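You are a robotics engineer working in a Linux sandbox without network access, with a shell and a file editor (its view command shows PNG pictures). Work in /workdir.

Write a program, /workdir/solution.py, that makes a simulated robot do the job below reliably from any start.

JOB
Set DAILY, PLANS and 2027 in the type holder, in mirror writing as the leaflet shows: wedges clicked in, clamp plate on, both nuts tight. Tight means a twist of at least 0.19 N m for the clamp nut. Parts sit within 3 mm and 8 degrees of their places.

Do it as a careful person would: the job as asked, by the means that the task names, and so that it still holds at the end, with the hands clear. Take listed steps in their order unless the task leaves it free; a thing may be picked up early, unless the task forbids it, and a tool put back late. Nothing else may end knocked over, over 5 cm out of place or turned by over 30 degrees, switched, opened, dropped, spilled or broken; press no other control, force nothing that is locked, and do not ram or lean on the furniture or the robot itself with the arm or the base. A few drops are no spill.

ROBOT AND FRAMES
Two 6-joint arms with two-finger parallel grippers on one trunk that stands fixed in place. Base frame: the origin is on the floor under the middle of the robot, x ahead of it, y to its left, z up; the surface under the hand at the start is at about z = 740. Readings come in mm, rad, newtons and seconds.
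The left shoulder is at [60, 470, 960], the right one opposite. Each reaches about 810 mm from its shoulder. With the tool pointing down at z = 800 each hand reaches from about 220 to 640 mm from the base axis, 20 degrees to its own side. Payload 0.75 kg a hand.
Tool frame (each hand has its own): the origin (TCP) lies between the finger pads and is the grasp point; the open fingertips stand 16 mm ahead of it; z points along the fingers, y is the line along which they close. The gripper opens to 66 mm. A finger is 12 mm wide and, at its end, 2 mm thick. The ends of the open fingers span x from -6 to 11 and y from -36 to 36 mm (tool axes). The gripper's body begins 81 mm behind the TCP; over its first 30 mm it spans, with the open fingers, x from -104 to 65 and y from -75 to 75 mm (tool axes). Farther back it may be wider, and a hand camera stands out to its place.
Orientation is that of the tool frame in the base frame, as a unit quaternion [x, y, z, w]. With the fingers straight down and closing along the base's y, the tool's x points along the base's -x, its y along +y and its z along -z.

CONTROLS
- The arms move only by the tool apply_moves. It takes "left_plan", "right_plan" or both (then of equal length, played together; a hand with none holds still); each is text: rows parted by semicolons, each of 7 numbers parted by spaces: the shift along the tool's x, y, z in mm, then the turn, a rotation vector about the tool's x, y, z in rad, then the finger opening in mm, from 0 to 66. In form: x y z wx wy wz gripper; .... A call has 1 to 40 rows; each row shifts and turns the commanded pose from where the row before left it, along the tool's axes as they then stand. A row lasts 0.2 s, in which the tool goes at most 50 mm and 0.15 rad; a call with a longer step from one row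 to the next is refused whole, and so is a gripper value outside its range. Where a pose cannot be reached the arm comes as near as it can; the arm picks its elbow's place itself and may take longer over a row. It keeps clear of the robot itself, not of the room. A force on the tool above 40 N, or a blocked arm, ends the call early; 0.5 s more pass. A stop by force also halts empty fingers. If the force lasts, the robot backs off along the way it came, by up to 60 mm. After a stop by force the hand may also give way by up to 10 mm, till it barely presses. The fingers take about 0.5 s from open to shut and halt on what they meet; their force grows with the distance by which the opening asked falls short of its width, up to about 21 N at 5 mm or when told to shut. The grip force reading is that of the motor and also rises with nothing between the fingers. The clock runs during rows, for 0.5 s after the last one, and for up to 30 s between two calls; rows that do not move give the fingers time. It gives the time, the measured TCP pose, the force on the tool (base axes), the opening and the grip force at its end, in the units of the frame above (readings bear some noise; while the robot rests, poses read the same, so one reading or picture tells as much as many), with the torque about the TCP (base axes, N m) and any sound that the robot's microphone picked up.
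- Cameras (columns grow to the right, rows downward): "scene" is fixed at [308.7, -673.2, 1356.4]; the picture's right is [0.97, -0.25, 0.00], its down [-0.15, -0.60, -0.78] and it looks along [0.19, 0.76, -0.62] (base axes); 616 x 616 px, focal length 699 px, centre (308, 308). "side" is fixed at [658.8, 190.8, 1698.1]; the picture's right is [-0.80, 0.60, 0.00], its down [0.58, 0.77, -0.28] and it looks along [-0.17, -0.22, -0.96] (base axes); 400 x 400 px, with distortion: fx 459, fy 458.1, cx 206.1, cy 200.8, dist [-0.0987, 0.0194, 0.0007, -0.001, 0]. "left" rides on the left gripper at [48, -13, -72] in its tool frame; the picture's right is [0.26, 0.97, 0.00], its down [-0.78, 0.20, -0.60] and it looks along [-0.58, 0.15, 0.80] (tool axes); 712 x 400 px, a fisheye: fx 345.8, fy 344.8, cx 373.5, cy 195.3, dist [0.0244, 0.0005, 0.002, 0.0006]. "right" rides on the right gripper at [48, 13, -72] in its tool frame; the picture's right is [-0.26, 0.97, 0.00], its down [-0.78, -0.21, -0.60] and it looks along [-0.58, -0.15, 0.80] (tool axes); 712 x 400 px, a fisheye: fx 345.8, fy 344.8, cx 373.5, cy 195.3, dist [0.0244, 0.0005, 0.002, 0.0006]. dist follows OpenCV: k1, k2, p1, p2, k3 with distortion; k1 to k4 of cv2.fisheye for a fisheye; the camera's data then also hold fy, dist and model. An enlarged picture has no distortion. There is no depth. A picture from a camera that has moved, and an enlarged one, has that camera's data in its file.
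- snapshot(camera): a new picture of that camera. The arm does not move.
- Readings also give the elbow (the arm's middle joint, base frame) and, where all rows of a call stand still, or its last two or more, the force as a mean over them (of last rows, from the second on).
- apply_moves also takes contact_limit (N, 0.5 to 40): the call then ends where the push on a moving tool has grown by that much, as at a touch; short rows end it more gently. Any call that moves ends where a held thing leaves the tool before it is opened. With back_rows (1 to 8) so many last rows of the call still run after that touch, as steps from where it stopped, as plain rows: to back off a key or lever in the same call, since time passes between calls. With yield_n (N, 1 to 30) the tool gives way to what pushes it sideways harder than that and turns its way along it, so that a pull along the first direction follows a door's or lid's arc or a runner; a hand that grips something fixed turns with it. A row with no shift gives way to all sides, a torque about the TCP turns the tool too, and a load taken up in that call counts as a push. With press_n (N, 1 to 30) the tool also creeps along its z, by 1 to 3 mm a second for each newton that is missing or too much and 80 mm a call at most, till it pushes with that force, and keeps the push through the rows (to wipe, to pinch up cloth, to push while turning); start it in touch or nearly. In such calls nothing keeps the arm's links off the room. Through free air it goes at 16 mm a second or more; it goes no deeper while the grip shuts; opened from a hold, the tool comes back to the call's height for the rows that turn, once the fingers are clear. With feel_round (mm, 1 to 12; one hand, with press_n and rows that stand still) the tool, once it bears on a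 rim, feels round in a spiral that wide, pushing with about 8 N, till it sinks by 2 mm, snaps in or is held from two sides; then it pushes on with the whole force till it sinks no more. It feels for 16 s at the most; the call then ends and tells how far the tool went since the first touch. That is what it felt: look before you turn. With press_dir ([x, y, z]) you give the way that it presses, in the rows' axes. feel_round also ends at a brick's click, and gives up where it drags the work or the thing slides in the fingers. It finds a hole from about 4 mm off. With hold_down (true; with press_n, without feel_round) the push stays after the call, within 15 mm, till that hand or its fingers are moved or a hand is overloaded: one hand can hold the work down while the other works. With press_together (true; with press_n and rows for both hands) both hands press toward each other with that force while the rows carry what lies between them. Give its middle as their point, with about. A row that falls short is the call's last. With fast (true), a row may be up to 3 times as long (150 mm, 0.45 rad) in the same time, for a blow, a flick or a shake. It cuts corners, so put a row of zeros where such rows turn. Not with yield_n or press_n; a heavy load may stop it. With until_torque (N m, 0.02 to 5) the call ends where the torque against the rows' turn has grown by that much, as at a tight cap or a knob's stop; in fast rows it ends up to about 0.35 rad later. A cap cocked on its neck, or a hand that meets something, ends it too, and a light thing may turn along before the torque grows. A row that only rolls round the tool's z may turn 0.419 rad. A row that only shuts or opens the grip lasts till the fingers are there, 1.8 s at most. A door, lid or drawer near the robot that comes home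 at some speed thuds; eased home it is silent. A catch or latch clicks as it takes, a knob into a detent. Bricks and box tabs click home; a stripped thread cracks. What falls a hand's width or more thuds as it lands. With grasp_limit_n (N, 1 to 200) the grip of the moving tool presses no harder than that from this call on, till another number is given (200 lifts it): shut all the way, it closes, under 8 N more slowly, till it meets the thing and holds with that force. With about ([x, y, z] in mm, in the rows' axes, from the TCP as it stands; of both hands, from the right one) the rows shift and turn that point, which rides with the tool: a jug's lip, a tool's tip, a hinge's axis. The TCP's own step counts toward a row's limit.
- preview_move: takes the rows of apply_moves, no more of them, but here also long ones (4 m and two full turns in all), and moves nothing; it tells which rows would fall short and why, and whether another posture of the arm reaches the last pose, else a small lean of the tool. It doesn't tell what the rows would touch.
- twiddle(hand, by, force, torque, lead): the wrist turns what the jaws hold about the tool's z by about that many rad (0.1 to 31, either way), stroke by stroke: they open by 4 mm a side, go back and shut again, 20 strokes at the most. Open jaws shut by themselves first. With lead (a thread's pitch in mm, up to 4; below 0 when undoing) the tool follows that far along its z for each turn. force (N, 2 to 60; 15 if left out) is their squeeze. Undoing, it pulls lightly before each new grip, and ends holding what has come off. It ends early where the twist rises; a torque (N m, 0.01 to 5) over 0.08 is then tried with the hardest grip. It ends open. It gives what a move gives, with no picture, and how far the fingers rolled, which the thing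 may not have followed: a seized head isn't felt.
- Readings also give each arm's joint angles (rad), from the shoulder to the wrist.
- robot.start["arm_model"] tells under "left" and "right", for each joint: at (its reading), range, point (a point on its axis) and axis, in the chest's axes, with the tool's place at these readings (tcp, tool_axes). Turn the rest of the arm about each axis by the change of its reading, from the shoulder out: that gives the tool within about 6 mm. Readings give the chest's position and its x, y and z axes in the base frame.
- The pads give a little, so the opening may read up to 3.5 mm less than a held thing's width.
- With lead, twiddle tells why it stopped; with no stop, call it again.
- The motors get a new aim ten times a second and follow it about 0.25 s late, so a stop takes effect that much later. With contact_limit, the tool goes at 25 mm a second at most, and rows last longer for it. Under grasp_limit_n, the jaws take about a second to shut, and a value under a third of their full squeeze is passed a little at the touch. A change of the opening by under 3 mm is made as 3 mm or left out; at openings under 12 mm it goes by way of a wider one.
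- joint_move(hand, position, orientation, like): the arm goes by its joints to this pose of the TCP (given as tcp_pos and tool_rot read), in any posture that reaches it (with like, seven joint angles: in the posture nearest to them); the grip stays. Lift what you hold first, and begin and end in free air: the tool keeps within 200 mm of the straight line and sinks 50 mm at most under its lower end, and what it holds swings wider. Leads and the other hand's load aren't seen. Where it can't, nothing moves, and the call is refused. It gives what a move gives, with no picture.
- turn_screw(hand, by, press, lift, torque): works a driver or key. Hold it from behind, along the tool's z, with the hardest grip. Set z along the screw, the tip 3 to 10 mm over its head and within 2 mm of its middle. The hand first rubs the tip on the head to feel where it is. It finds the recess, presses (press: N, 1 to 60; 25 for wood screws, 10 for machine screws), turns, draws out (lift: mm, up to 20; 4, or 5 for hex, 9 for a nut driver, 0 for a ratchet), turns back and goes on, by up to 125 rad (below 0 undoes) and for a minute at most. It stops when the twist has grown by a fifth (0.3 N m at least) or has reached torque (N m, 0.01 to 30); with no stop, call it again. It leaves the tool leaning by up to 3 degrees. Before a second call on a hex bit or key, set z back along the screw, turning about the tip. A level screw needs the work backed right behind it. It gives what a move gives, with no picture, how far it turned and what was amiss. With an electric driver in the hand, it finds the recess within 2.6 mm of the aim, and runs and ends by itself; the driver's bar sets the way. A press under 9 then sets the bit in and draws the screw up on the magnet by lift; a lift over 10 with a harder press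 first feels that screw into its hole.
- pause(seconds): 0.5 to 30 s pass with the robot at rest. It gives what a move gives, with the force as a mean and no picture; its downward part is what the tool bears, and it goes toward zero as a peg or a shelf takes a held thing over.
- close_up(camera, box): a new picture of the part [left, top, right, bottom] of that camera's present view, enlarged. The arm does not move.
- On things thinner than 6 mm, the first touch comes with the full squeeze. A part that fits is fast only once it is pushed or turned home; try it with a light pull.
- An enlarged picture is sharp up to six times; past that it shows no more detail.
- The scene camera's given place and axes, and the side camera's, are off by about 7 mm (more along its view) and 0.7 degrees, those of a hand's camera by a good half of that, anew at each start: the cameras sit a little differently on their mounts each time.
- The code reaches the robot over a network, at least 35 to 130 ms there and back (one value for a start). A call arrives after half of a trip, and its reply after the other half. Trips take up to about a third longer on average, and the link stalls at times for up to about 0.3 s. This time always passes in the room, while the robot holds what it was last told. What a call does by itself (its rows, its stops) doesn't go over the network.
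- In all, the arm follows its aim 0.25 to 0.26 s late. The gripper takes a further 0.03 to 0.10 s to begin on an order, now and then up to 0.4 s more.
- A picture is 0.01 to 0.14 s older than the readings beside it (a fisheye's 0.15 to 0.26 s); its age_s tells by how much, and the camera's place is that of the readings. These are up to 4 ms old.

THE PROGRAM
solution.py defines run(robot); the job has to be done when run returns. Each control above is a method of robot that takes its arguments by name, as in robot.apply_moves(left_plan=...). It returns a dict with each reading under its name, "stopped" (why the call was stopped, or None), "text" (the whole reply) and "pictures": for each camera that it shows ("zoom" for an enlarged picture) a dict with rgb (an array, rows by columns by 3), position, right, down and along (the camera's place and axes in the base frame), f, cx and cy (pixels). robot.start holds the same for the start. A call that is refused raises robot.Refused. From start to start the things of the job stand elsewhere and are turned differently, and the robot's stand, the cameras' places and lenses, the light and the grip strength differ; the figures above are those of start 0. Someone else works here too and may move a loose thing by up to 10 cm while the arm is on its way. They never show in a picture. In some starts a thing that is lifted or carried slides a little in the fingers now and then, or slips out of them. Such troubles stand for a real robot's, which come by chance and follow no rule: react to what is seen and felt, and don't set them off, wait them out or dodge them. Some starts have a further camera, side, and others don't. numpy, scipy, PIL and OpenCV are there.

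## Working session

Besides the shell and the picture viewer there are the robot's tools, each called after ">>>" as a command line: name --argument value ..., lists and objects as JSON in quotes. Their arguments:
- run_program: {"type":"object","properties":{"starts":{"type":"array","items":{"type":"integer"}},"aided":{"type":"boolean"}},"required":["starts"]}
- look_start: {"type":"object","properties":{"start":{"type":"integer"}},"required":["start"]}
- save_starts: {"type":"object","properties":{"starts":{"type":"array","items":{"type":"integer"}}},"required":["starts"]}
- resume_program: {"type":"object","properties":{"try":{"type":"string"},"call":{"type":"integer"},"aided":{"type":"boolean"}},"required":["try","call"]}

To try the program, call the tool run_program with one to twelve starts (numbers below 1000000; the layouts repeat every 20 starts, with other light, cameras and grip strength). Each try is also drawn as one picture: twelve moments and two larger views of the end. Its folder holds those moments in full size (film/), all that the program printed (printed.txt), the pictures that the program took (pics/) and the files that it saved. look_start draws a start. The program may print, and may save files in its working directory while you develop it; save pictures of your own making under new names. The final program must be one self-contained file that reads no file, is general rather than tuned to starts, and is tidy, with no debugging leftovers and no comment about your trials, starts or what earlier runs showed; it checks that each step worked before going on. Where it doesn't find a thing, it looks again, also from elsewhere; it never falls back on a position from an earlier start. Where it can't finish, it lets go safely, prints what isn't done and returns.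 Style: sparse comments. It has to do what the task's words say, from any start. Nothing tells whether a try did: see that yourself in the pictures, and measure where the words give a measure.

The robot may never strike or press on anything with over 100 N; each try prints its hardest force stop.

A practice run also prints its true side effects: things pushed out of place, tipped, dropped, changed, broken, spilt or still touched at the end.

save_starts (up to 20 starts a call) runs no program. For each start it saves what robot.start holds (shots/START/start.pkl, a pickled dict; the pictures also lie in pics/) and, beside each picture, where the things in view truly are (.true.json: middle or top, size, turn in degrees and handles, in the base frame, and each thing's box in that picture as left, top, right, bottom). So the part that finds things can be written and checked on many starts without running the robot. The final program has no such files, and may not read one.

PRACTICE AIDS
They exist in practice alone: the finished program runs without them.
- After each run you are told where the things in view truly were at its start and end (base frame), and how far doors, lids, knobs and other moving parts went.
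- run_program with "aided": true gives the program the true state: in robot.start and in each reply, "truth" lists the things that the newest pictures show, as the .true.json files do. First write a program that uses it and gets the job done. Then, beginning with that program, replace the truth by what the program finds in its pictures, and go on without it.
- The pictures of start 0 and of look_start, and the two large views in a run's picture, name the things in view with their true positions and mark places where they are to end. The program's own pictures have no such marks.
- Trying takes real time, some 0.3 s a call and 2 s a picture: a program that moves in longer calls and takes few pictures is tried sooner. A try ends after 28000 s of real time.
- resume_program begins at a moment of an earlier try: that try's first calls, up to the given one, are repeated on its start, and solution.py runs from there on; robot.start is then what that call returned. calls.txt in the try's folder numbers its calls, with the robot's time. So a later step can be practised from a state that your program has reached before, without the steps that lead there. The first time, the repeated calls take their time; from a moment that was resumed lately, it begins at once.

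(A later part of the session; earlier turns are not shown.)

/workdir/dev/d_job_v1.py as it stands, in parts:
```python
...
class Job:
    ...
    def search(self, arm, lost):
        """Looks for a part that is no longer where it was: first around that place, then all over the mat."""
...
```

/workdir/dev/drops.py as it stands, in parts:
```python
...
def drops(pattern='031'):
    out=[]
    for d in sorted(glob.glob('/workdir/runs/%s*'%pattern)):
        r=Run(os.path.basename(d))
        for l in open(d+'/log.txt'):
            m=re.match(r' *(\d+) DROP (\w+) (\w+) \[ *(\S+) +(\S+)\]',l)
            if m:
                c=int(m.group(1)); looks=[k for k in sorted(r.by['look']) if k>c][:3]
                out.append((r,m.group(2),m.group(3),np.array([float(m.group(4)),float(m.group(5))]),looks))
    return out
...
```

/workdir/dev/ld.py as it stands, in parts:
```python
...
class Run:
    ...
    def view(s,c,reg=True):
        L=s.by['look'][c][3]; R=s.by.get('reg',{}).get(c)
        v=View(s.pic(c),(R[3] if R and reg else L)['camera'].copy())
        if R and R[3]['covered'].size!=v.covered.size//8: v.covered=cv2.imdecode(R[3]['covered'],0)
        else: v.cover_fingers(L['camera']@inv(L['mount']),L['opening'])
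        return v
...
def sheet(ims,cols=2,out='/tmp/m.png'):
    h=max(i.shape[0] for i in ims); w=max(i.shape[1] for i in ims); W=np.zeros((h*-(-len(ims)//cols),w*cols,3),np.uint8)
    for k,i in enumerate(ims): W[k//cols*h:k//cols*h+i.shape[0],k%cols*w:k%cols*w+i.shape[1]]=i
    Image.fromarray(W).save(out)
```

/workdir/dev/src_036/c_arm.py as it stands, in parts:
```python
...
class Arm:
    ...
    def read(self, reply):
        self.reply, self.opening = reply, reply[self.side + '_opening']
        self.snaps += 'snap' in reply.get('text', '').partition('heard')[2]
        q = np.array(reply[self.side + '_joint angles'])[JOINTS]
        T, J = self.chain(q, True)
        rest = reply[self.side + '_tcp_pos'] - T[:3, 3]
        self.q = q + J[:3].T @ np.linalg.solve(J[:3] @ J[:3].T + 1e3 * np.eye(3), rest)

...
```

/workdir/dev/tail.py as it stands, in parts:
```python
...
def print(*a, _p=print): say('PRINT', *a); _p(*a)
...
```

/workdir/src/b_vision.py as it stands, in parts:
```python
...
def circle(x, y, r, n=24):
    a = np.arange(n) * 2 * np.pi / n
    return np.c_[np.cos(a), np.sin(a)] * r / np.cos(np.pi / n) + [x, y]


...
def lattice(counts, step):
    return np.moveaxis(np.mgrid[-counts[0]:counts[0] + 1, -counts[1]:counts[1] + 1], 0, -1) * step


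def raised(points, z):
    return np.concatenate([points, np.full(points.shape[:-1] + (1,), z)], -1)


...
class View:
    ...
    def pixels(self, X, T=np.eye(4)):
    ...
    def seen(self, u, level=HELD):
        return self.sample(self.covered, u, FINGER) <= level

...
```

>>> run_program --starts '[2026,2027,2028,2029,2030,2031,2032,2033,2034,2035]' --aided true

```text
start 2026: the program ran to its end; ended at 1960 s after 1129 calls; force stops 0; side effects: none; picture: runs/037_start2026/film.png
truly, at the start (base frame, mm): type holder middle [485.0, 0.0, 769.0], turned -90.0 degrees; letter y block middle [440.0, -208.0, 764.0], turned -90.0 degrees; letter l block middle [440.0, 266.0, 764.0], turned -90.0 degrees; letter i block middle [505.0, -324.0, 764.0], turned -90.0 degrees; letter a block middle [505.0, 150.0, 764.0], turned -90.0 degrees; letter d block middle [440.0, -324.0, 764.0], turned -90.0 degrees; letter s block middle [440.0, 150.0, 764.0], turned -90.0 degrees; letter n block middle [505.0, -208.0, 764.0], turned -90.0 degrees; letter a block middle [505.0, 266.0, 764.0], turned -90.0 degrees; letter l block middle [440.0, -150.0, 764.0], turned -90.0 degrees; letter p block middle [440.0, 324.0, 764.0], turned -90.0 degrees; figure seven block middle [505.0, -266.0, 764.0], turned -90.0 degrees; figure two block middle [505.0, 208.0, 764.0], turned -90.0 degrees; figure zero block middle [440.0, -266.0, 764.0], turned -90.0 degrees; figure two block middle [440.0, 208.0, 764.0], turned -90.0 degrees; clamp plate middle [606.0, 220.0, 757.0], turned 0.0 degrees
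truly, at the end (base frame, mm): type holder middle [486.0, 3.0, 769.0], turned -90.0 degrees; letter y block middle [530.0, 73.0, 776.0], turned -90.0 degrees; letter l block middle [485.0, 13.0, 776.0], turned -90.0 degrees; letter i block middle [530.0, 33.0, 776.0], turned -90.0 degrees; letter a block middle [531.0, 13.0, 776.0], turned -90.0 degrees; letter d block middle [531.0, -7.0, 776.0], turned -90.0 degrees; letter s block middle [486.0, 73.0, 776.0], turned -90.0 degrees; letter n block middle [486.0, 53.0, 776.0], turned -90.0 degrees; letter a block middle [485.0, 33.0, 776.0], turned -90.0 degrees; letter l block middle [530.0, 53.0, 776.0], turned -90.0 degrees; letter p block middle [486.0, -7.0, 776.0], turned -90.0 degrees; figure seven block middle [441.0, 70.0, 776.0], turned -90.0 degrees; figure two block middle [440.0, 45.0, 776.0], turned -90.0 degrees; figure zero block middle [441.0, 20.0, 776.0], turned -90.0 degrees; figure two block middle [441.0, -4.0, 776.0], turned -90.0 degrees; clamp plate middle [485.0, -54.0, 785.0], turned -90.0 degrees
T: A is not where it was
dropped plate
dropped plate
dropped plate
dropped nut
T: nut is not where it was
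T: nut is not where it was
T: nut is not where it was
Not done: tightening the nuts
calls 1129 real 2531 cpu 132

start 2027: the program ran to its end; ended at 2400 s after 1408 calls; force stops 0; side effects: none; picture: runs/037_start2027/film.png
truly, at the start (base frame, mm): type holder middle [485.0, 0.0, 769.0], turned -90.0 degrees; letter y block middle [440.0, -208.0, 764.0], turned -90.0 degrees; letter l block middle [440.0, 266.0, 764.0], turned -90.0 degrees; letter i block middle [505.0, -324.0, 764.0], turned -90.0 degrees; letter a block middle [505.0, 150.0, 764.0], turned -90.0 degrees; letter d block middle [440.0, -324.0, 764.0], turned -90.0 degrees; letter s block middle [440.0, 150.0, 764.0], turned -90.0 degrees; letter n block middle [505.0, -208.0, 764.0], turned -90.0 degrees; letter a block middle [505.0, 266.0, 764.0], turned -90.0 degrees; letter l block middle [440.0, -150.0, 764.0], turned -90.0 degrees; letter p block middle [440.0, 324.0, 764.0], turned -90.0 degrees; figure seven block middle [505.0, -266.0, 764.0], turned -90.0 degrees; figure two block middle [505.0, 208.0, 764.0], turned -90.0 degrees; figure zero block middle [440.0, -266.0, 764.0], turned -90.0 degrees; figure two block middle [440.0, 208.0, 764.0], turned -90.0 degrees; clamp plate middle [606.0, 220.0, 757.0], turned 0.0 degrees
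truly, at the end (base frame, mm): type holder middle [485.0, 3.0, 769.0], turned -90.0 degrees; letter y block middle [530.0, 73.0, 776.0], turned -90.0 degrees; letter l block middle [485.0, 13.0, 776.0], turned -90.0 degrees; letter i block middle [530.0, 33.0, 776.0], turned -90.0 degrees; letter a block middle [530.0, 14.0, 776.0], turned -90.0 degrees; letter d block middle [530.0, -6.0, 776.0], turned -90.0 degrees; letter s block middle [484.0, 73.0, 776.0], turned -90.0 degrees; letter n block middle [484.0, 53.0, 776.0], turned -90.0 degrees; letter a block middle [485.0, 33.0, 776.0], turned -90.0 degrees; letter l block middle [530.0, 53.0, 776.0], turned -90.0 degrees; letter p block middle [485.0, -7.0, 776.0], turned -90.0 degrees; figure seven block middle [439.0, 70.0, 776.0], turned -90.0 degrees; figure two block middle [440.0, -5.0, 776.0], turned -90.0 degrees; figure zero block middle [440.0, 20.0, 776.0], turned -90.0 degrees; figure two block middle [439.0, 45.0, 776.0], turned -90.0 degrees; clamp plate middle [486.0, -54.0, 785.0], turned -89.0 degrees
T: L did not go into its channel
T: stopped in row 4 (right hand): the held thing left the tool;
T: stopped in row 8 (left hand): the held thing left the tool; 
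T: stopped in row 6 (left hand): the held thing left the tool; 
dropped plate
dropped plate
dropped plate
dropped nut
dropped nut
dropped nut
dropped nut
T: nut not found
T: nut not found
T: nut not found
Not done: tightening the nuts
calls 1408 real 3106 cpu 158

start 2028: the program ran to its end; ended at 1968 s after 1127 calls; force stops 0; side effects: none; picture: runs/037_start2028/film.png
truly, at the start (base frame, mm): type holder middle [485.0, 0.0, 769.0], turned -90.0 degrees; letter y block middle [440.0, -208.0, 764.0], turned -90.0 degrees; letter l block middle [440.0, 266.0, 764.0], turned -90.0 degrees; letter i block middle [505.0, -324.0, 764.0], turned -90.0 degrees; letter a block middle [505.0, 150.0, 764.0], turned -90.0 degrees; letter d block middle [440.0, -324.0, 764.0], turned -90.0 degrees; letter s block middle [440.0, 150.0, 764.0], turned -90.0 degrees; letter n block middle [505.0, -208.0, 764.0], turned -90.0 degrees; letter a block middle [505.0, 266.0, 764.0], turned -90.0 degrees; letter l block middle [440.0, -150.0, 764.0], turned -90.0 degrees; letter p block middle [440.0, 324.0, 764.0], turned -90.0 degrees; figure seven block middle [505.0, -266.0, 764.0], turned -90.0 degrees; figure two block middle [505.0, 208.0, 764.0], turned -90.0 degrees; figure zero block middle [440.0, -266.0, 764.0], turned -90.0 degrees; figure two block middle [440.0, 208.0, 764.0], turned -90.0 degrees; clamp plate middle [606.0, 220.0, 757.0], turned 0.0 degrees
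truly, at the end (base frame, mm): type holder middle [485.0, 2.0, 769.0], turned -90.0 degrees; letter y block middle [530.0, 72.0, 776.0], turned -90.0 degrees; letter l block middle [485.0, 12.0, 776.0], turned -90.0 degrees; letter i block middle [530.0, 32.0, 776.0], turned -90.0 degrees; letter a block middle [530.0, 12.0, 776.0], turned -90.0 degrees; letter d block middle [531.0, -7.0, 776.0], turned -90.0 degrees; letter s block middle [485.0, 72.0, 776.0], turned -90.0 degrees; letter n block middle [485.0, 52.0, 776.0], turned -90.0 degrees; letter a block middle [485.0, 32.0, 776.0], turned -90.0 degrees; letter l block middle [530.0, 52.0, 776.0], turned -90.0 degrees; letter p block middle [485.0, -7.0, 776.0], turned -90.0 degrees; figure seven block middle [441.0, 69.0, 776.0], turned -90.0 degrees; figure two block middle [440.0, -5.0, 776.0], turned -90.0 degrees; figure zero block middle [440.0, 20.0, 776.0], turned -90.0 degrees; figure two block middle [440.0, 45.0, 776.0], turned -90.0 degrees; clamp plate middle [485.0, -55.0, 785.0], turned -90.0 degrees
dropped plate
dropped plate
dropped plate
T: stopped in row 8 (left hand): the held thing left the tool; 
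dropped nut
dropped nut
T: nut is not where it was
T: nut is not where it was
T: nut is not where it was
Not done: tightening the nuts
calls 1127 real 2538 cpu 121

start 2029: the program ran to its end; ended at 2143 s after 1238 calls; force stops 0; side effects: none; picture: runs/037_start2029/film.png
truly, at the start (base frame, mm): type holder middle [479.0, 3.0, 769.0], turned -90.0 degrees; letter y block middle [432.0, -205.0, 764.0], turned -90.0 degrees; letter l block middle [436.0, 269.0, 764.0], turned -90.0 degrees; letter i block middle [496.0, -321.0, 764.0], turned -90.0 degrees; letter a block middle [500.0, 153.0, 764.0], turned -90.0 degrees; letter d block middle [431.0, -321.0, 764.0], turned -90.0 degrees; letter s block middle [435.0, 153.0, 764.0], turned -90.0 degrees; letter n block middle [497.0, -205.0, 764.0], turned -90.0 degrees; letter a block middle [501.0, 269.0, 764.0], turned -90.0 degrees; letter l block middle [433.0, -147.0, 764.0], turned -90.0 degrees; letter p block middle [437.0, 327.0, 764.0], turned -90.0 degrees; figure seven block middle [497.0, -263.0, 764.0], turned -90.0 degrees; figure two block middle [501.0, 211.0, 764.0], turned -90.0 degrees; figure zero block middle [432.0, -263.0, 764.0], turned -90.0 degrees; figure two block middle [436.0, 211.0, 764.0], turned -90.0 degrees; clamp plate middle [602.0, 222.0, 757.0], turned 0.0 degrees
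truly, at the end (base frame, mm): type holder middle [479.0, 6.0, 769.0], turned -90.0 degrees; letter y block middle [524.0, 75.0, 776.0], turned -90.0 degrees; letter l block middle [479.0, 16.0, 776.0], turned -90.0 degrees; letter i block middle [524.0, 36.0, 776.0], turned -90.0 degrees; letter a block middle [524.0, 16.0, 776.0], turned -90.0 degrees; letter d block middle [525.0, -4.0, 776.0], turned -90.0 degrees; letter s block middle [480.0, 76.0, 776.0], turned -90.0 degrees; letter n block middle [479.0, 56.0, 776.0], turned -90.0 degrees; letter a block middle [479.0, 36.0, 776.0], turned -90.0 degrees; letter l block middle [524.0, 55.0, 776.0], turned -90.0 degrees; letter p block middle [479.0, -4.0, 776.0], turned -90.0 degrees; figure seven block middle [435.0, 73.0, 776.0], turned -91.0 degrees; figure two block middle [434.0, -1.0, 776.0], turned -91.0 degrees; figure zero block middle [435.0, 24.0, 776.0], turned -91.0 degrees; figure two block middle [435.0, 48.0, 776.0], turned -91.0 degrees; clamp plate middle [479.0, -51.0, 785.0], turned -91.0 degrees
T: 2 is not where it was
dropped plate
dropped plate
dropped plate
dropped nut
T: nut is not where it was
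T: nut is not where it was
T: nut is not where it was
Not done: tightening the nuts
calls 1238 real 2816 cpu 143

start 2030: the program ran to its end; ended at 2003 s after 1162 calls; force stops 0; side effects: none; picture: runs/037_start2030/film.png
truly, at the start (base frame, mm): type holder middle [483.0, -5.0, 769.0], turned -91.0 degrees; letter y block middle [436.0, -212.0, 764.0], turned -91.0 degrees; letter l block middle [441.0, 262.0, 764.0], turned -91.0 degrees; letter i block middle [499.0, -329.0, 764.0], turned -91.0 degrees; letter a block middle [505.0, 145.0, 764.0], turned -91.0 degrees; letter d block middle [434.0, -328.0, 764.0], turned -91.0 degrees; letter s block middle [440.0, 146.0, 764.0], turned -91.0 degrees; letter n block middle [501.0, -213.0, 764.0], turned -91.0 degrees; letter a block middle [506.0, 261.0, 764.0], turned -91.0 degrees; letter l block middle [436.0, -154.0, 764.0], turned -91.0 degrees; letter p block middle [442.0, 320.0, 764.0], turned -91.0 degrees; figure seven block middle [500.0, -271.0, 764.0], turned -91.0 degrees; figure two block middle [505.0, 203.0, 764.0], turned -91.0 degrees; figure zero block middle [435.0, -270.0, 764.0], turned -91.0 degrees; figure two block middle [440.0, 204.0, 764.0], turned -91.0 degrees; clamp plate middle [606.0, 214.0, 757.0], turned -1.0 degrees
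truly, at the end (base frame, mm): type holder middle [484.0, -1.0, 769.0], turned -91.0 degrees; letter y block middle [530.0, 68.0, 776.0], turned -91.0 degrees; letter l block middle [484.0, 9.0, 776.0], turned -90.0 degrees; letter i block middle [529.0, 28.0, 776.0], turned -91.0 degrees; letter a block middle [529.0, 8.0, 776.0], turned -91.0 degrees; letter d block middle [529.0, -11.0, 776.0], turned -91.0 degrees; letter s block middle [484.0, 69.0, 776.0], turned -90.0 degrees; letter n block middle [484.0, 49.0, 776.0], turned -90.0 degrees; letter a block middle [484.0, 29.0, 776.0], turned -90.0 degrees; letter l block middle [529.0, 48.0, 776.0], turned -91.0 degrees; letter p block middle [484.0, -11.0, 776.0], turned -90.0 degrees; figure seven block middle [440.0, 67.0, 776.0], turned -91.0 degrees; figure two block middle [439.0, -8.0, 776.0], turned -91.0 degrees; figure zero block middle [439.0, 17.0, 776.0], turned -91.0 degrees; figure two block middle [439.0, 42.0, 776.0], turned -91.0 degrees; clamp plate middle [482.0, -58.0, 785.0], turned -91.0 degrees
T: wedge did not go into its channel
dropped plate
dropped plate
dropped plate
dropped nut
dropped nut
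T: nut is not where it was
T: nut is not where it was
T: nut not found
Not done: tightening the nuts
calls 1162 real 2617 cpu 123

start 2031: the program ran to its end; ended at 1818 s after 1055 calls; force stops 0; side effects: none; picture: runs/037_start2031/film.png
truly, at the start (base frame, mm): type holder middle [479.0, -5.0, 769.0], turned -90.0 degrees; letter y block middle [432.0, -213.0, 764.0], turned -90.0 degrees; letter l block middle [436.0, 261.0, 764.0], turned -90.0 degrees; letter i block middle [496.0, -329.0, 764.0], turned -90.0 degrees; letter a block middle [500.0, 145.0, 764.0], turned -90.0 degrees; letter d block middle [431.0, -329.0, 764.0], turned -90.0 degrees; letter s block middle [435.0, 145.0, 764.0], turned -90.0 degrees; letter n block middle [497.0, -213.0, 764.0], turned -90.0 degrees; letter a block middle [501.0, 261.0, 764.0], turned -90.0 degrees; letter l block middle [433.0, -155.0, 764.0], turned -90.0 degrees; letter p block middle [436.0, 319.0, 764.0], turned -90.0 degrees; figure seven block middle [497.0, -271.0, 764.0], turned -90.0 degrees; figure two block middle [500.0, 203.0, 764.0], turned -90.0 degrees; figure zero block middle [432.0, -271.0, 764.0], turned -90.0 degrees; figure two block middle [435.0, 203.0, 764.0], turned -90.0 degrees; clamp plate middle [601.0, 214.0, 757.0], turned 0.0 degrees
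truly, at the end (base frame, mm): type holder middle [479.0, -2.0, 769.0], turned -90.0 degrees; letter y block middle [524.0, 67.0, 776.0], turned -90.0 degrees; letter l block middle [479.0, 8.0, 776.0], turned -90.0 degrees; letter i block middle [524.0, 28.0, 776.0], turned -90.0 degrees; letter a block middle [524.0, 8.0, 776.0], turned -90.0 degrees; letter d block middle [524.0, -12.0, 776.0], turned -90.0 degrees; letter s block middle [479.0, 68.0, 776.0], turned -90.0 degrees; letter n block middle [479.0, 48.0, 776.0], turned -90.0 degrees; letter a block middle [479.0, 28.0, 776.0], turned -90.0 degrees; letter l block middle [524.0, 48.0, 776.0], turned -90.0 degrees; letter p block middle [479.0, -12.0, 776.0], turned -90.0 degrees; figure seven block middle [434.0, 65.0, 776.0], turned -90.0 degrees; figure two block middle [434.0, 40.0, 776.0], turned -90.0 degrees; figure zero block middle [434.0, 16.0, 776.0], turned -90.0 degrees; figure two block middle [434.0, -9.0, 776.0], turned -90.0 degrees; clamp plate middle [478.0, -59.0, 785.0], turned -90.0 degrees
T: stopped in row 6 (right hand): the held thing left the tool;
dropped plate
T: stopped in row 9 (left hand): the held thing left the tool; 
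dropped plate
dropped nut
T: stopped in row 5 (right hand): the held thing left the tool;
T: stopped in row 5 (right hand): the held thing left the tool;
T: stopped in row 5 (right hand): the held thing left the tool;
Not done: tightening the nuts
calls 1055 real 2377 cpu 117

start 2032: the program ran to its end; ended at 1855 s after 1107 calls; force stops 0; side effects: none; picture: runs/037_start2032/film.png
truly, at the start (base frame, mm): type holder middle [480.0, -11.0, 769.0], turned -89.0 degrees; letter y block middle [437.0, -220.0, 764.0], turned -89.0 degrees; letter l block middle [432.0, 254.0, 764.0], turned -89.0 degrees; letter i block middle [503.0, -335.0, 764.0], turned -89.0 degrees; letter a block middle [498.0, 139.0, 764.0], turned -89.0 degrees; letter d block middle [438.0, -336.0, 764.0], turned -89.0 degrees; letter s block middle [433.0, 138.0, 764.0], turned -89.0 degrees; letter n block middle [502.0, -219.0, 764.0], turned -89.0 degrees; letter a block middle [497.0, 255.0, 764.0], turned -89.0 degrees; letter l block middle [436.0, -162.0, 764.0], turned -89.0 degrees; letter p block middle [431.0, 312.0, 764.0], turned -89.0 degrees; figure seven block middle [502.0, -277.0, 764.0], turned -89.0 degrees; figure two block middle [498.0, 197.0, 764.0], turned -89.0 degrees; figure zero block middle [437.0, -278.0, 764.0], turned -89.0 degrees; figure two block middle [433.0, 196.0, 764.0], turned -89.0 degrees; clamp plate middle [598.0, 210.0, 757.0], turned 1.0 degrees
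truly, at the end (base frame, mm): type holder middle [480.0, -9.0, 769.0], turned -89.0 degrees; letter y block middle [525.0, 61.0, 776.0], turned -89.0 degrees; letter l block middle [480.0, 1.0, 776.0], turned -89.0 degrees; letter i block middle [525.0, 21.0, 776.0], turned -89.0 degrees; letter a block middle [525.0, 1.0, 776.0], turned -89.0 degrees; letter d block middle [526.0, -19.0, 776.0], turned -89.0 degrees; letter s block middle [479.0, 61.0, 776.0], turned -89.0 degrees; letter n block middle [480.0, 41.0, 776.0], turned -89.0 degrees; letter a block middle [480.0, 21.0, 776.0], turned -89.0 degrees; letter l block middle [525.0, 41.0, 776.0], turned -89.0 degrees; letter p block middle [480.0, -19.0, 776.0], turned -89.0 degrees; figure seven block middle [435.0, 58.0, 776.0], turned -89.0 degrees; figure two block middle [435.0, -17.0, 776.0], turned -89.0 degrees; figure zero block middle [435.0, 8.0, 776.0], turned -89.0 degrees; figure two block middle [434.0, 33.0, 776.0], turned -89.0 degrees; clamp plate middle [481.0, -66.0, 785.0], turned -90.0 degrees
T: 2 is not where it was
dropped plate
dropped plate
dropped plate
dropped nut
dropped nut
T: nut not found
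T: nut not found
T: nut not found
Not done: tightening the nuts
calls 1107 real 2461 cpu 124

start 2033: the program ran to its end; ended at 1838 s after 1101 calls; force stops 0; side effects: none; picture: runs/037_start2033/film.png
truly, at the start (base frame, mm): type holder middle [475.0, -5.0, 769.0], turned -89.0 degrees; letter y block middle [433.0, -214.0, 764.0], turned -89.0 degrees; letter l block middle [427.0, 260.0, 764.0], turned -89.0 degrees; letter i block middle [499.0, -329.0, 764.0], turned -89.0 degrees; letter a block middle [494.0, 145.0, 764.0], turned -89.0 degrees; letter d block middle [434.0, -330.0, 764.0], turned -89.0 degrees; letter s block middle [429.0, 144.0, 764.0], turned -89.0 degrees; letter n block middle [498.0, -213.0, 764.0], turned -89.0 degrees; letter a block middle [492.0, 261.0, 764.0], turned -89.0 degrees; letter l block middle [432.0, -156.0, 764.0], turned -89.0 degrees; letter p block middle [426.0, 318.0, 764.0], turned -89.0 degrees; figure seven block middle [499.0, -271.0, 764.0], turned -89.0 degrees; figure two block middle [493.0, 203.0, 764.0], turned -89.0 degrees; figure zero block middle [434.0, -272.0, 764.0], turned -89.0 degrees; figure two block middle [428.0, 202.0, 764.0], turned -89.0 degrees; clamp plate middle [594.0, 216.0, 757.0], turned 1.0 degrees
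truly, at the end (base frame, mm): type holder middle [476.0, -4.0, 769.0], turned -89.0 degrees; letter y block middle [520.0, 67.0, 776.0], turned -90.0 degrees; letter l block middle [476.0, 7.0, 776.0], turned -89.0 degrees; letter i block middle [521.0, 27.0, 776.0], turned -90.0 degrees; letter a block middle [521.0, 7.0, 776.0], turned -90.0 degrees; letter d block middle [521.0, -13.0, 776.0], turned -90.0 degrees; letter s block middle [475.0, 66.0, 776.0], turned -89.0 degrees; letter n block middle [475.0, 47.0, 776.0], turned -89.0 degrees; letter a block middle [476.0, 27.0, 776.0], turned -89.0 degrees; letter l block middle [520.0, 47.0, 776.0], turned -90.0 degrees; letter p block middle [476.0, -13.0, 776.0], turned -89.0 degrees; figure seven block middle [430.0, 63.0, 776.0], turned -89.0 degrees; figure two block middle [430.0, 39.0, 776.0], turned -89.0 degrees; figure zero block middle [431.0, 14.0, 776.0], turned -89.0 degrees; figure two block middle [431.0, -11.0, 776.0], turned -89.0 degrees; clamp plate middle [477.0, -60.0, 785.0], turned -89.0 degrees
dropped plate
dropped plate
dropped plate
dropped nut
dropped nut
T: nut not found
T: nut not found
T: nut not found
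Not done: tightening the nuts
calls 1101 real 2385 cpu 123

start 2034: the program ran to its end; ended at 1937 s after 1176 calls; force stops 0; side effects: none; picture: runs/037_start2034/film.png
truly, at the start (base frame, mm): type holder middle [481.0, -13.0, 769.0], turned -89.0 degrees; letter y block middle [441.0, -222.0, 764.0], turned -89.0 degrees; letter l block middle [430.0, 252.0, 764.0], turned -89.0 degrees; letter i block middle [509.0, -336.0, 764.0], turned -89.0 degrees; letter a block middle [498.0, 138.0, 764.0], turned -89.0 degrees; letter d block middle [444.0, -338.0, 764.0], turned -89.0 degrees; letter s block middle [433.0, 136.0, 764.0], turned -89.0 degrees; letter n block middle [506.0, -220.0, 764.0], turned -89.0 degrees; letter a block middle [495.0, 254.0, 764.0], turned -89.0 degrees; letter l block middle [440.0, -164.0, 764.0], turned -89.0 degrees; letter p block middle [429.0, 310.0, 764.0], turned -89.0 degrees; figure seven block middle [507.0, -278.0, 764.0], turned -89.0 degrees; figure two block middle [496.0, 196.0, 764.0], turned -89.0 degrees; figure zero block middle [442.0, -280.0, 764.0], turned -89.0 degrees; figure two block middle [431.0, 194.0, 764.0], turned -89.0 degrees; clamp plate middle [597.0, 210.0, 757.0], turned 1.0 degrees
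truly, at the end (base frame, mm): type holder middle [481.0, -10.0, 769.0], turned -89.0 degrees; letter y block middle [525.0, 61.0, 776.0], turned -89.0 degrees; letter l block middle [481.0, 0.0, 776.0], turned -89.0 degrees; letter i block middle [526.0, 21.0, 776.0], turned -89.0 degrees; letter a block middle [481.0, 20.0, 776.0], turned -89.0 degrees; letter d block middle [527.0, -19.0, 776.0], turned -89.0 degrees; letter s block middle [480.0, 60.0, 776.0], turned -89.0 degrees; letter n block middle [480.0, 40.0, 776.0], turned -89.0 degrees; letter a block middle [526.0, 1.0, 776.0], turned -89.0 degrees; letter l block middle [526.0, 41.0, 776.0], turned -89.0 degrees; letter p block middle [482.0, -20.0, 776.0], turned -89.0 degrees; figure seven block middle [435.0, 57.0, 776.0], turned -89.0 degrees; figure two block middle [435.0, 32.0, 776.0], turned -89.0 degrees; figure zero block middle [436.0, 7.0, 776.0], turned -89.0 degrees; figure two block middle [436.0, -18.0, 776.0], turned -89.0 degrees; clamp plate middle [482.0, -66.0, 785.0], turned -89.0 degrees
T: Y is not where it was
T: A did not go into its channel
T: stopped in row 6 (left hand): the held thing left the tool; 
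dropped plate
dropped plate
dropped plate
dropped nut
dropped nut
dropped nut
T: stopped in row 6 (right hand): the held thing left the tool;
ALL DONE
calls 1176 real 2555 cpu 102

start 2035: the program ran to its end; ended at 1455 s after 875 calls; force stops 0; side effects: none; picture: runs/037_start2035/film.png
truly, at the start (base frame, mm): type holder middle [485.0, 0.0, 769.0], turned -90.0 degrees; letter y block middle [440.0, -208.0, 764.0], turned -90.0 degrees; letter l block middle [440.0, 266.0, 764.0], turned -90.0 degrees; letter i block middle [505.0, -324.0, 764.0], turned -90.0 degrees; letter a block middle [505.0, 150.0, 764.0], turned -90.0 degrees; letter d block middle [440.0, -324.0, 764.0], turned -90.0 degrees; letter s block middle [440.0, 150.0, 764.0], turned -90.0 degrees; letter n block middle [505.0, -208.0, 764.0], turned -90.0 degrees; letter a block middle [505.0, 266.0, 764.0], turned -90.0 degrees; letter l block middle [440.0, -150.0, 764.0], turned -90.0 degrees; letter p block middle [440.0, 324.0, 764.0], turned -90.0 degrees; figure seven block middle [505.0, -266.0, 764.0], turned -90.0 degrees; figure two block middle [505.0, 208.0, 764.0], turned -90.0 degrees; figure zero block middle [440.0, -266.0, 764.0], turned -90.0 degrees; figure two block middle [440.0, 208.0, 764.0], turned -90.0 degrees; clamp plate middle [606.0, 220.0, 757.0], turned 0.0 degrees
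truly, at the end (base frame, mm): type holder middle [485.0, 3.0, 769.0], turned -90.0 degrees; letter y block middle [531.0, 73.0, 776.0], turned -90.0 degrees; letter l block middle [485.0, 13.0, 776.0], turned -90.0 degrees; letter i block middle [531.0, 33.0, 776.0], turned -90.0 degrees; letter a block middle [530.0, 13.0, 776.0], turned -90.0 degrees; letter d block middle [531.0, -7.0, 776.0], turned -90.0 degrees; letter s block middle [485.0, 73.0, 776.0], turned -90.0 degrees; letter n block middle [486.0, 53.0, 776.0], turned -90.0 degrees; letter a block middle [486.0, 33.0, 776.0], turned -90.0 degrees; letter l block middle [531.0, 53.0, 776.0], turned -90.0 degrees; letter p block middle [486.0, -7.0, 776.0], turned -90.0 degrees; figure seven block middle [440.0, 70.0, 776.0], turned -90.0 degrees; figure two block middle [440.0, 46.0, 776.0], turned -90.0 degrees; figure zero block middle [440.0, 21.0, 776.0], turned -90.0 degrees; figure two block middle [440.0, -4.0, 776.0], turned -90.0 degrees; clamp plate middle [484.0, -35.0, 794.0], turned -90.0 degrees
T: L is not where it was
dropped plate
dropped plate
T: plate is out of reach
T: plate is out of reach
T: plate is out of reach
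Not done: putting the plate on, tightening the nuts
calls 875 real 1919 cpu 88
```

```bash
cd /workdir && cat > /tmp/p3.py <<'EOF'
exec(open('/workdir/dev/drops.py').read())
ims=[]
for d in sorted(glob.glob('/workdir/runs/037*')):
    r=Run(os.path.basename(d)); txt=open(d+'/log.txt').read().split('\n')
    ev=[(int(l.split()[0]),l) for l in txt if ' DROP nut' in l]
    for i,(c,l) in enumerate(ev):
        nxt=ev[i+1][0] if i+1<len(ev) else 99999
        xy=np.array(re.search(r'\[ *(\S+) +(\S+)',l).groups(),float)
        tr=[x.split('PRINT')[1][:24] for x in txt if 'PRINT T:' in x and c<int(x.split()[0])<nxt]
        looks=[k for k in sorted(r.by['look']) if c<k<nxt and r.by['look'][k][2]=='right']
        best=None
        for k in looks[:12]:
            v=r.view(k); u=v.pixels([*xy,20]); h,w=v.covered.shape
            ring=v.pixels(raised(circle(*xy,35,16),20)); s=v.seen(ring).mean()*v.picture['f']/np.linalg.norm(v.camera[:3,3]-[*xy,20])*(v.seen(ring).mean()>.7)
            if best is None or s>best[0]: best=(s,k,v)
        v=best[2]; X=raised(lattice((140,140),0.45)[::-1,::-1]+xy,20); u=v.pixels(X).astype(np.float32)
        im=cv2.remap(v.picture['rgb'],u[...,0],u[...,1],cv2.INTER_LINEAR)
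        cv2.putText(im,'%s c%d k%d %s'%(d[-2:],c,best[1],'FAIL' if tr else ''),(2,14),0,0.5,(0,255,255),1); ims.append(im)
        print(d[-4:],c,xy,tr)
sheet(ims,6)
EOF
python3 /tmp/p3.py | cut -c1-160
```

```text
2026 863 [-23.0 -88.5] [' T: nut is not where it ', ' T: nut is not where it ', ' T: nut is not where it ']
2027 997 [-43.5 -70.7] []
2027 1033 [  7.1 -95.4] []
2027 1087 [ 15.4 -81.7] []
2027 1188 [ 40.3 -68.6] [' T: nut not found', ' T: nut not found', ' T: nut not found']
2028 833 [-22.3 -88.3] []
2028 867 [-30.2 -76.1] [' T: nut is not where it ', ' T: nut is not where it ', ' T: nut is not where it ']
2029 978 [-34.0 -78.0] [' T: nut is not where it ', ' T: nut is not where it ', ' T: nut is not where it ']
2030 870 [ -5.9 -99.4] []
2030 904 [-29.9 -76.5] [' T: nut is not where it ', ' T: nut is not where it ', ' T: nut not found']
2031 789 [-45.4 -69.8] [' T: stopped in row 5 (ri', ' T: stopped in row 5 (ri', ' T: stopped in row 5 (ri']
2032 842 [  -5.5 -100.1] []
2032 875 [-39.5 -70.3] [' T: nut not found', ' T: nut not found', ' T: nut not found']
2033 814 [  30.9 -135.5] []
2033 847 [  27.5 -104.6] [' T: nut not found', ' T: nut not found', ' T: nut not found']
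2034 988 [  51.7 -153.2] []
2034 1022 [  55.2 -117.1] []
2034 1080 [ 48.3 -96.4] [' T: stopped in row 6 (ri']
```

View /tmp/m.png

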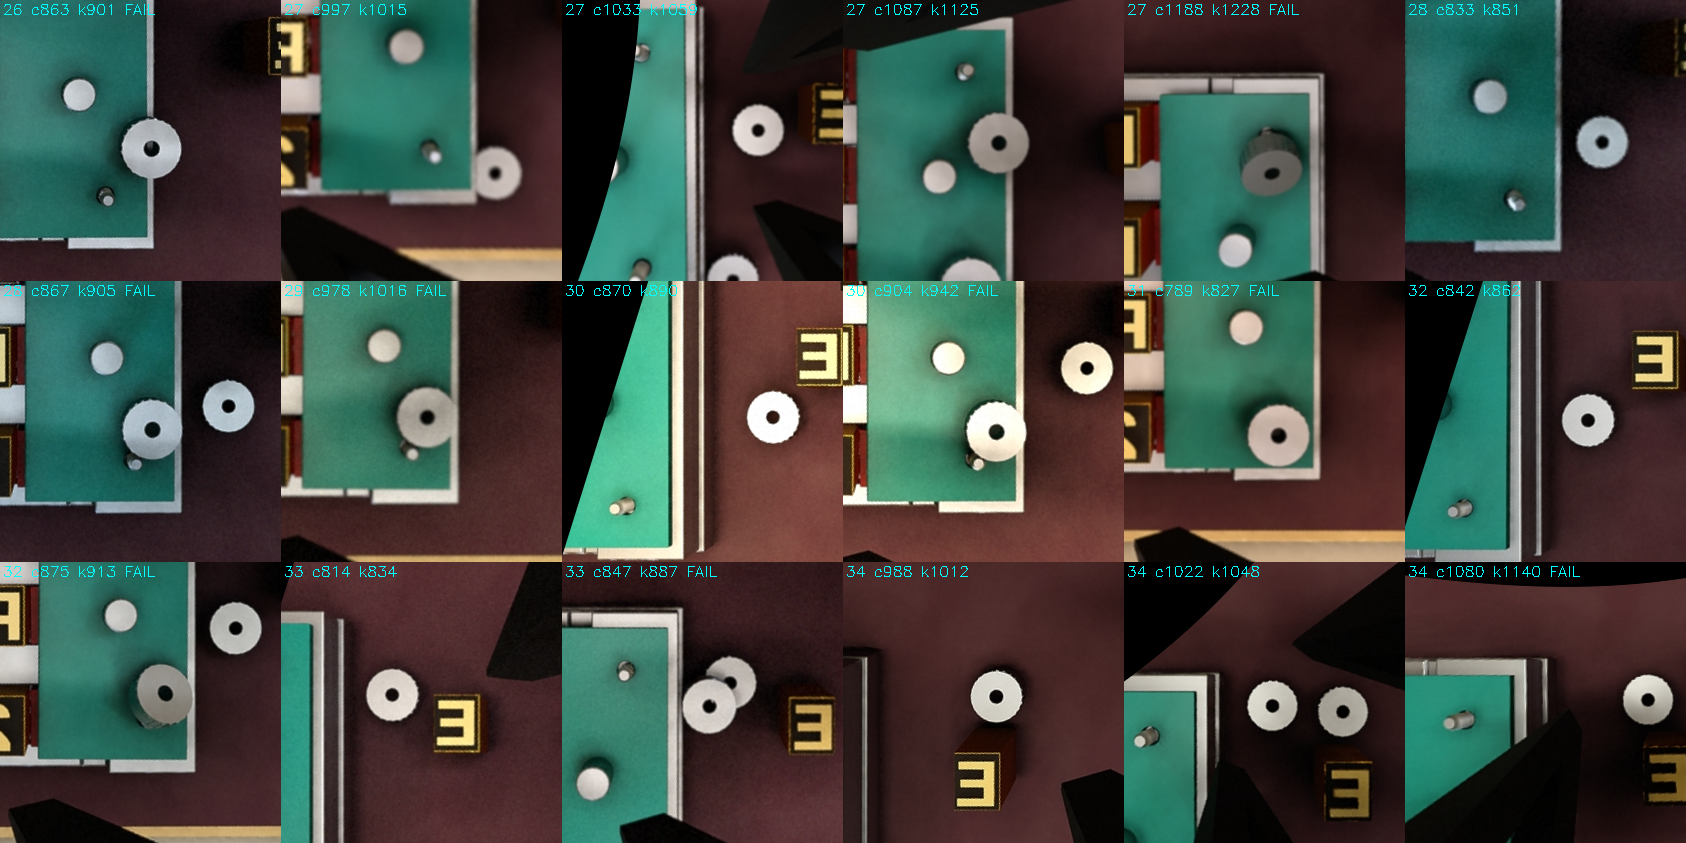

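```bash
cd /workdir; for s in 2026 2028 2029; do n=$(grep -n "PRINT T: nut is not" runs/037_start$s/log.txt | head -1 | cut -d: -f1); sed -n "$((n-14)),${n}p" runs/037_start$s/log.txt | grep -E "fit|det|==|PRINT" | cut -c1-130; done; for s in 2027 2030 2034; do echo "--- $s"; n=$(grep -n "did not go into" runs/037_start$s/log.txt | head -1 | cut -d: -f1); m=$(head -$n runs/037_start$s/log.txt | grep -n "== lower_into" | tail -1 | cut -d: -f1); sed -n "$((m-2)),$((m+24))p" runs/037_start$s/log.txt | cut -c1-150; done
```

```text
 947   det 2 [-49.0  48.8   1.4] 3 0.92; 2 [-48.1  -4.1   2.1] 3 0.93; 0 [-47.6  21.7   3.7] 2 0.94; P [-0.3 -7.4  5.0] 2 0.94; L 
 947   det nut [-22.0 -88.5  33.3] -0 0.95
 947 == relocate nut [<<run_path>.Arm object at 0x7f190dc56660>] ()
 947 == pick right nut
 950   fit nut [-25.0 -86.6  34.0] [ 0.0 -0.0 -0.0] moved [-0.2 -0.2  0.8] 0.79
 950   fit nut [-24.8 -86.7  34.9] [-0.0 -0.0 -0.0] moved [-0.8  1.1 -5.4] 0.79
 950   fit nut [-25.2 -86.5  33.1] [ 0.0  0.0 -0.0] moved [ 1.0 -0.7  6.8] 0.79
 950 PRINT T: nut is not where it was
 947   det nut [ -25.2 -118.8    1.0] -0 0.98
 949   det nut [ -25.1 -119.1    1.4] -0 0.98
 949   det nut [-29.8 -77.8  33.3] -0 0.93
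 949 == relocate nut [<<run_path>.Arm object at 0x7f53d1056660>] ()
 949 == pick right nut
 952   fit nut [-31.3 -75.3  33.5] [-0.0 -0.0 -0.1] moved [-0.1 -0.2  0.2] 0.73
 952   fit nut [-31.1 -75.4  34.2] [-0.0 -0.0 -0.1] moved [-1.4  0.4 -6.1] 0.73
 952   fit nut [-31.4 -75.2  32.7] [ 0.0  0.0 -0.1] moved [ 0.4 -0.9  6.4] 0.74
 952 PRINT T: nut is not where it was
1058   det 2 [-44.3  -3.9   2.0] 2 0.94; 0 [-43.6  22.7   2.2] -1 0.94; P [ 3.2 -6.6  2.8] 2 0.94
1060   det nut [-28.4 -77.7  33.5] 0 0.97
1060 == relocate nut [<<run_path>.Arm object at 0x7f6a2ddba660>] ()
1060 == pick right nut
1063   fit nut [-30.4 -75.5  34.2] [-0.0 -0.0  0.1] moved [ 0.2 -0.6  0.7] 0.54
1063   fit nut [-30.2 -75.6  35.3] [-0.0 -0.0  0.1] moved [-1.0 -0.0 -5.2] 0.54
1063   fit nut [-30.6 -75.4  33.2] [0.0 0.0 0.1] moved [ 1.4 -1.3  6.8] 0.55
1063 PRINT T: nut is not where it was
--- 2027
  77    mv r 3 tip [ -48.4 -142.8   21.0] err [-0.0  1.3  0.4] dq [ 1  0  0  9 -2 -8]
  78   grip r 0 24.50 27.70 [ -48.3 -143.3   20.7]
  78 == lower_into_channel right 45.00 -9.29
  78 nodump Can't get local object 'experiment.<locals>.<lambda>'
  79    mv r 16 tip [44.6 -5.8 74.1] err [-0.9 -0.8 -1.8] dq [-1  3 -1  3  7  0]
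  80   look r  [-0.5  0.2  0.4]
  80   reg r True 459 0.75 d [-0.1 -0.7  0.1] [ 0.1  0.0 -0.2]
  80   fit L [ 46.3 -10.5  55.8] [ 0.1 -6.4 -0.0] moved [-0.1 -0.3  0.1] 0.98
  81    mv r 3 tip [46.1 -5.2 67.9] err [ 0.1  0.4 -0.9] dq [ 1  4 -5 -2  1  2]
  82    mv r 3 tip [45.7 -5.8 46.9] err [-0.2 -0.5  0.3] dq [ 0 -1  0 -2  3  4]
  83   look r  
  83   reg r True 431 0.72 d [0.4 0.1 0.7] [ 0.1  0.1 -0.0]
  83   fit L [48.0 -9.6 29.3] [-0.3 -6.2  0.3] moved [ 0.0 -0.0  0.0] 0.98
  84    mv r 3 tip [47.7 -4.6 47.1] err [1.7 0.8 4.0] dq [ 1 -7  1 -2 -6  0]
  85    mv r 3 tip [47.3 -4.0 44.0] err [0.8 0.7 1.3] dq [ 0 -2  0  1 -4 -1]
  86    mv r 3 tip [46.2 -4.6 41.5] err [ 0.3  0.7 -1.5] dq [ 0  3  1  4 -6 -7]
  87    mv r 3 tip [46.6 -3.8 41.6] err [1.6 1.5 5.2] dq [ 1 -9  3  1 -8  1] C [3.1, 2.2, 6.0] part [48.7 -7.7 23.4]
  88    mv r 3 tip [45.1 -4.1 41.4] err [3.3 1.6 5.9] dq [  0  -7  -1   2 -10  -1] C [2.8, 1.6, 5.6] part [47.0 -8.0 23.2]
  89    mv r 8 tip [47.0 -3.3 42.5] err [ 3.3  1.9 12.2] dq [  0 -19   1  -3  -3  -5] C [-11.2, -8.8, 11.5] part [47.3 -7.3 24.2]
  90    mv r 3 tip [44.1 -4.1 44.1] err [-2.6 -1.3 -6.3] dq [  0  17 -16  -2  19   3] C [-1.4, -0.7, -6.2] part [44.2 -8.2 25.8]
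  91    mv r 8 tip [42.0 -5.8 41.1] err [-3.6 -0.4 -5.6] dq [ 3  4  7 -4  2 -2]
  92    mv r 3 tip [44.5 -6.2 43.8] err [-1.0 -0.9 -2.9] dq [ 0  2  4 -2 -1 -3]
  92    settled 1.15
  93   look r  
  93   reg r True 412 0.72 d [ 0.1  0.1 -0.4] [0.0 0.0 0.0]
  93   fit L [ 47.3 -10.4  25.2] [-0.5 -7.2 -0.1] moved [-0.1 -0.3 -0.2] 0.97
  94    mv r 3 tip [42.7 -4.1 36.4] err [-1.7  0.9  0.1] dq [ 2 -2  4  3  0 -3] C [-7.3, -4.7, 4.3] part [45.4 -8.4 18.2]
--- 2030
 475    mv r 3 tip [  91.2 -150.3    9.8] err [-0.9 -0.5 -0.8] dq [ 2  1 -1 -9  3 11]
 476   grip r 0 23.70 32.50 [  95.4 -149.7   13.8]
 476 == lower_into_channel right -45.00 -31.12 3.50
 476 nodump Can't get local object 'experiment.<locals>.<lambda>'
 477    mv r 19 tip [-45.0 -34.2  62.2] err [-1.7 -0.7 -3.7] dq [ 1  4  4  4 -2 -3]
 478   look r  [ 0.1 -0.5 -0.3]
 478   reg r True 232 0.89 d [ 0.1  0.0 -0.1] [-0.0 -0.1 -0.2]
 478   fit wedge [-44.4 -36.3  53.7] [-0.2 -6.7 -0.0] moved [-0.6 -0.3 -0.1] 0.86
 479    mv r 3 tip [-44.7 -33.9  56.3] err [-1.9 -1.3 -2.7] dq [ 0  3  1 -2  7  8]
 480    mv r 3 tip [-42.1 -31.9  58.1] err [0.7 0.7 0.7] dq [ 0  0 -2  1 -1 -2]
 481    mv r 3 tip [-43.6 -32.1  37.8] err [-0.8  0.4  0.8] dq [  0  -3   4  11  -2 -12]
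 482   look r  [-0.1 -0.3 -0.5]
 482   reg r True 175 0.87 d [1.2 0.5 0.6] [ 0.1 -0.1 -0.2]
 482   fit wedge [-41.8 -33.5  29.9] [ 0.5 -7.2  0.5] moved [-0.6 -0.6 -0.1] 0.87
 483    mv r 3 tip [-42.6 -32.1  35.6] err [0.2 0.3 2.1] dq [ 0 -4 -1 -4  3  2]
 484    mv r 3 tip [-42.4 -31.6  35.5] err [0.6 0.9 1.8] dq [ 0 -3  1  7 -4  0]
 485    mv r 3 tip [-42.8 -31.3  33.3] err [ 0.1  0.7 -0.2] dq [ 0  2 -1  7 -1 -9]
 486    mv r 3 tip [-43.8 -29.0  33.2] err [-1.0 -0.5 -0.7] dq [ 0  0  2  2  2 -1] C [1.3, -1.1, 1.3] part [-43.3 -30.9  24.6]
 487    mv r 3 tip [-42.7 -28.6  30.7] err [ 0.6 -0.1  4.1] dq [-2 -8  0 -2  6  4] C [-4.1, -6.5, 7.4] part [-42.1 -30.5  22.1]
 488    mv r 3 tip [-43.6 -28.6  29.7] err [ 3.7 -0.6  3.7] dq [ -7  -5   0  12  -3 -10] C [-0.7, -2.5, 5.1] part [-43.0 -30.6  21.2]
 489    mv r 8 tip [-42.9 -29.1  27.3] err [ 3.0 -1.1  6.7] dq [ -5 -10  -7 -12  15  11] C [-10.2, -11.9, 12.0] part [-43.4 -31.2  18.7]
 490    mv r 3 tip [-42.1 -28.9  35.5] err [0.8 0.2 0.2] dq [ 0  0  0  1 -3 -6] C [6.3, 4.0, -5.0] part [-42.6 -31.0  26.9]
 491    mv r 8 tip [-43.2 -33.7  37.6] err [-0.4 -1.1  0.6] dq [-1 -3  3  0  3 -2]
 492   look r  [ 0.4 -0.3  0.3]
 492   reg r True 144 0.73 d [-1.5 -0.4 -1.0] [-0.1  0.1  0.1]
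 492   fit wedge [-44.1 -36.2  28.0] [ 0.0 -6.8  0.8] moved [-0.6 -0.7 -0.1] 0.84
 493    mv r 3 tip [-44.6 -33.2  32.8] err [-1.8 -0.4 -0.8] dq [ 0 -1  4  6  2 -5]
--- 2034
 148    settled 1.20
 149   grip l 0 24.40 32.90 [ 14.4 143.4  19.3]
 149 == lower_into_channel left 45.00 0.17
 149 nodump Can't get local object 'experiment.<locals>.<lambda>'
 150    mv l 17 tip [41.8 -2.3 68.8] err [-3.8 -0.2 -6.0] dq [ 2  8  1  2  7 -1]
 151   look l  [-0.0 -0.1 -0.4]
 151   reg l True 345 0.85 d [-0.9  0.3 -0.5] [-0.1  0.2 -0.0]
 151   fit A [42.6 -0.1 51.6] [ 0.5 -5.9 -1.1] moved [-0.1  0.0  0.6] 0.98
 152    mv l 3 tip [45.3 -0.5 67.2] err [-0.5  1.0 -1.4] dq [ 0  1 -1 -7  4 13]
 153    mv l 3 tip [44.7 -1.0 42.2] err [-1.2  0.6 -2.8] dq [0 3 2 0 1 7]
 154    mv l 3 tip [46.0 -1.9 42.7] err [ 0.1  0.1 -0.6] dq [ 0  0  1 -2 -2 -1]
 155   look l  
 155   reg l True 275 0.67 d [0.1 0.7 0.1] [-0.1  0.1  0.0]
 155   fit A [48.0  0.6 26.5] [ 0.5 -6.8 -0.2] moved [-0.0  0.2  0.3] 0.98
 156    mv l 3 tip [44.5 -2.1 34.0] err [-0.9 -0.4 -0.2] dq [ 2  0 -1 -6  2  9] C [-9.1, 6.3, 1.6] part [46.3 -0.3 17.7]
 157    mv l 3 tip [43.9 -0.3 33.1] err [ 2.1  1.4 -0.2] dq [-4  1  0  4 -3 -5] C [0.6, -0.8, -1.3] part [45.6  1.5 16.8]
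 158    mv l 6 tip [44.3 -0.3 34.4] err [ 1.3 -2.1  6.1] dq [  4  -8  -4 -10  -3  -7] C [-2.3, 1.5, 5.7] part [45.0  0.8 17.9]
 159    mv l 3 tip [44.8  2.7 36.0] err [ 0.5  3.0 -6.4] dq [-3  9 -1 -5  0 10] C [7.6, -5.9, -5.7] part [45.4  3.9 19.5]
 160    mv l 5 tip [45.8 -0.8 41.1] err [-0.2  0.9 -3.6] dq [-1  4  4  5 -4 -5]
 161    mv l 3 tip [46.8 -1.7 43.9] err [ 0.2 -0.4 -0.7] dq [ 1  1  2  3 -6 -1]
 162   look l  
 162   reg l True 283 0.70 d [-0.2  1.0 -0.5] [ 0.1 -0.1 -0.0]
 162   fit A [48.4  1.1 27.3] [ 0.2 -6.4  0.2] moved [-0.0  0.1  0.2] 0.98
 163    mv l 3 tip [44.5 -2.7 41.6] err [-1.3 -1.0  0.1] dq [ 3  0 -2 -7  2  9]
 164    mv l 3 tip [45.9 -2.6 41.7] err [ 0.1 -0.4  0.4] dq [ 1  0 -1 -1 -1  0]
 165    mv l 3 tip [45.6 -1.8 34.3] err [ 0.0 -0.2 -0.2] dq [ 0  1  0  4  0 -4] C [-7.9, 8.2, 2.0] part [47.5  0.4 18.3]
 166    mv l 3 tip [43.5 -1.3 34.3] err [1.6 0.6 0.4] dq [-1 -1  2 -1 -6 -2] C [4.8, -4.2, -1.0] part [45.3  0.9 18.2]
```

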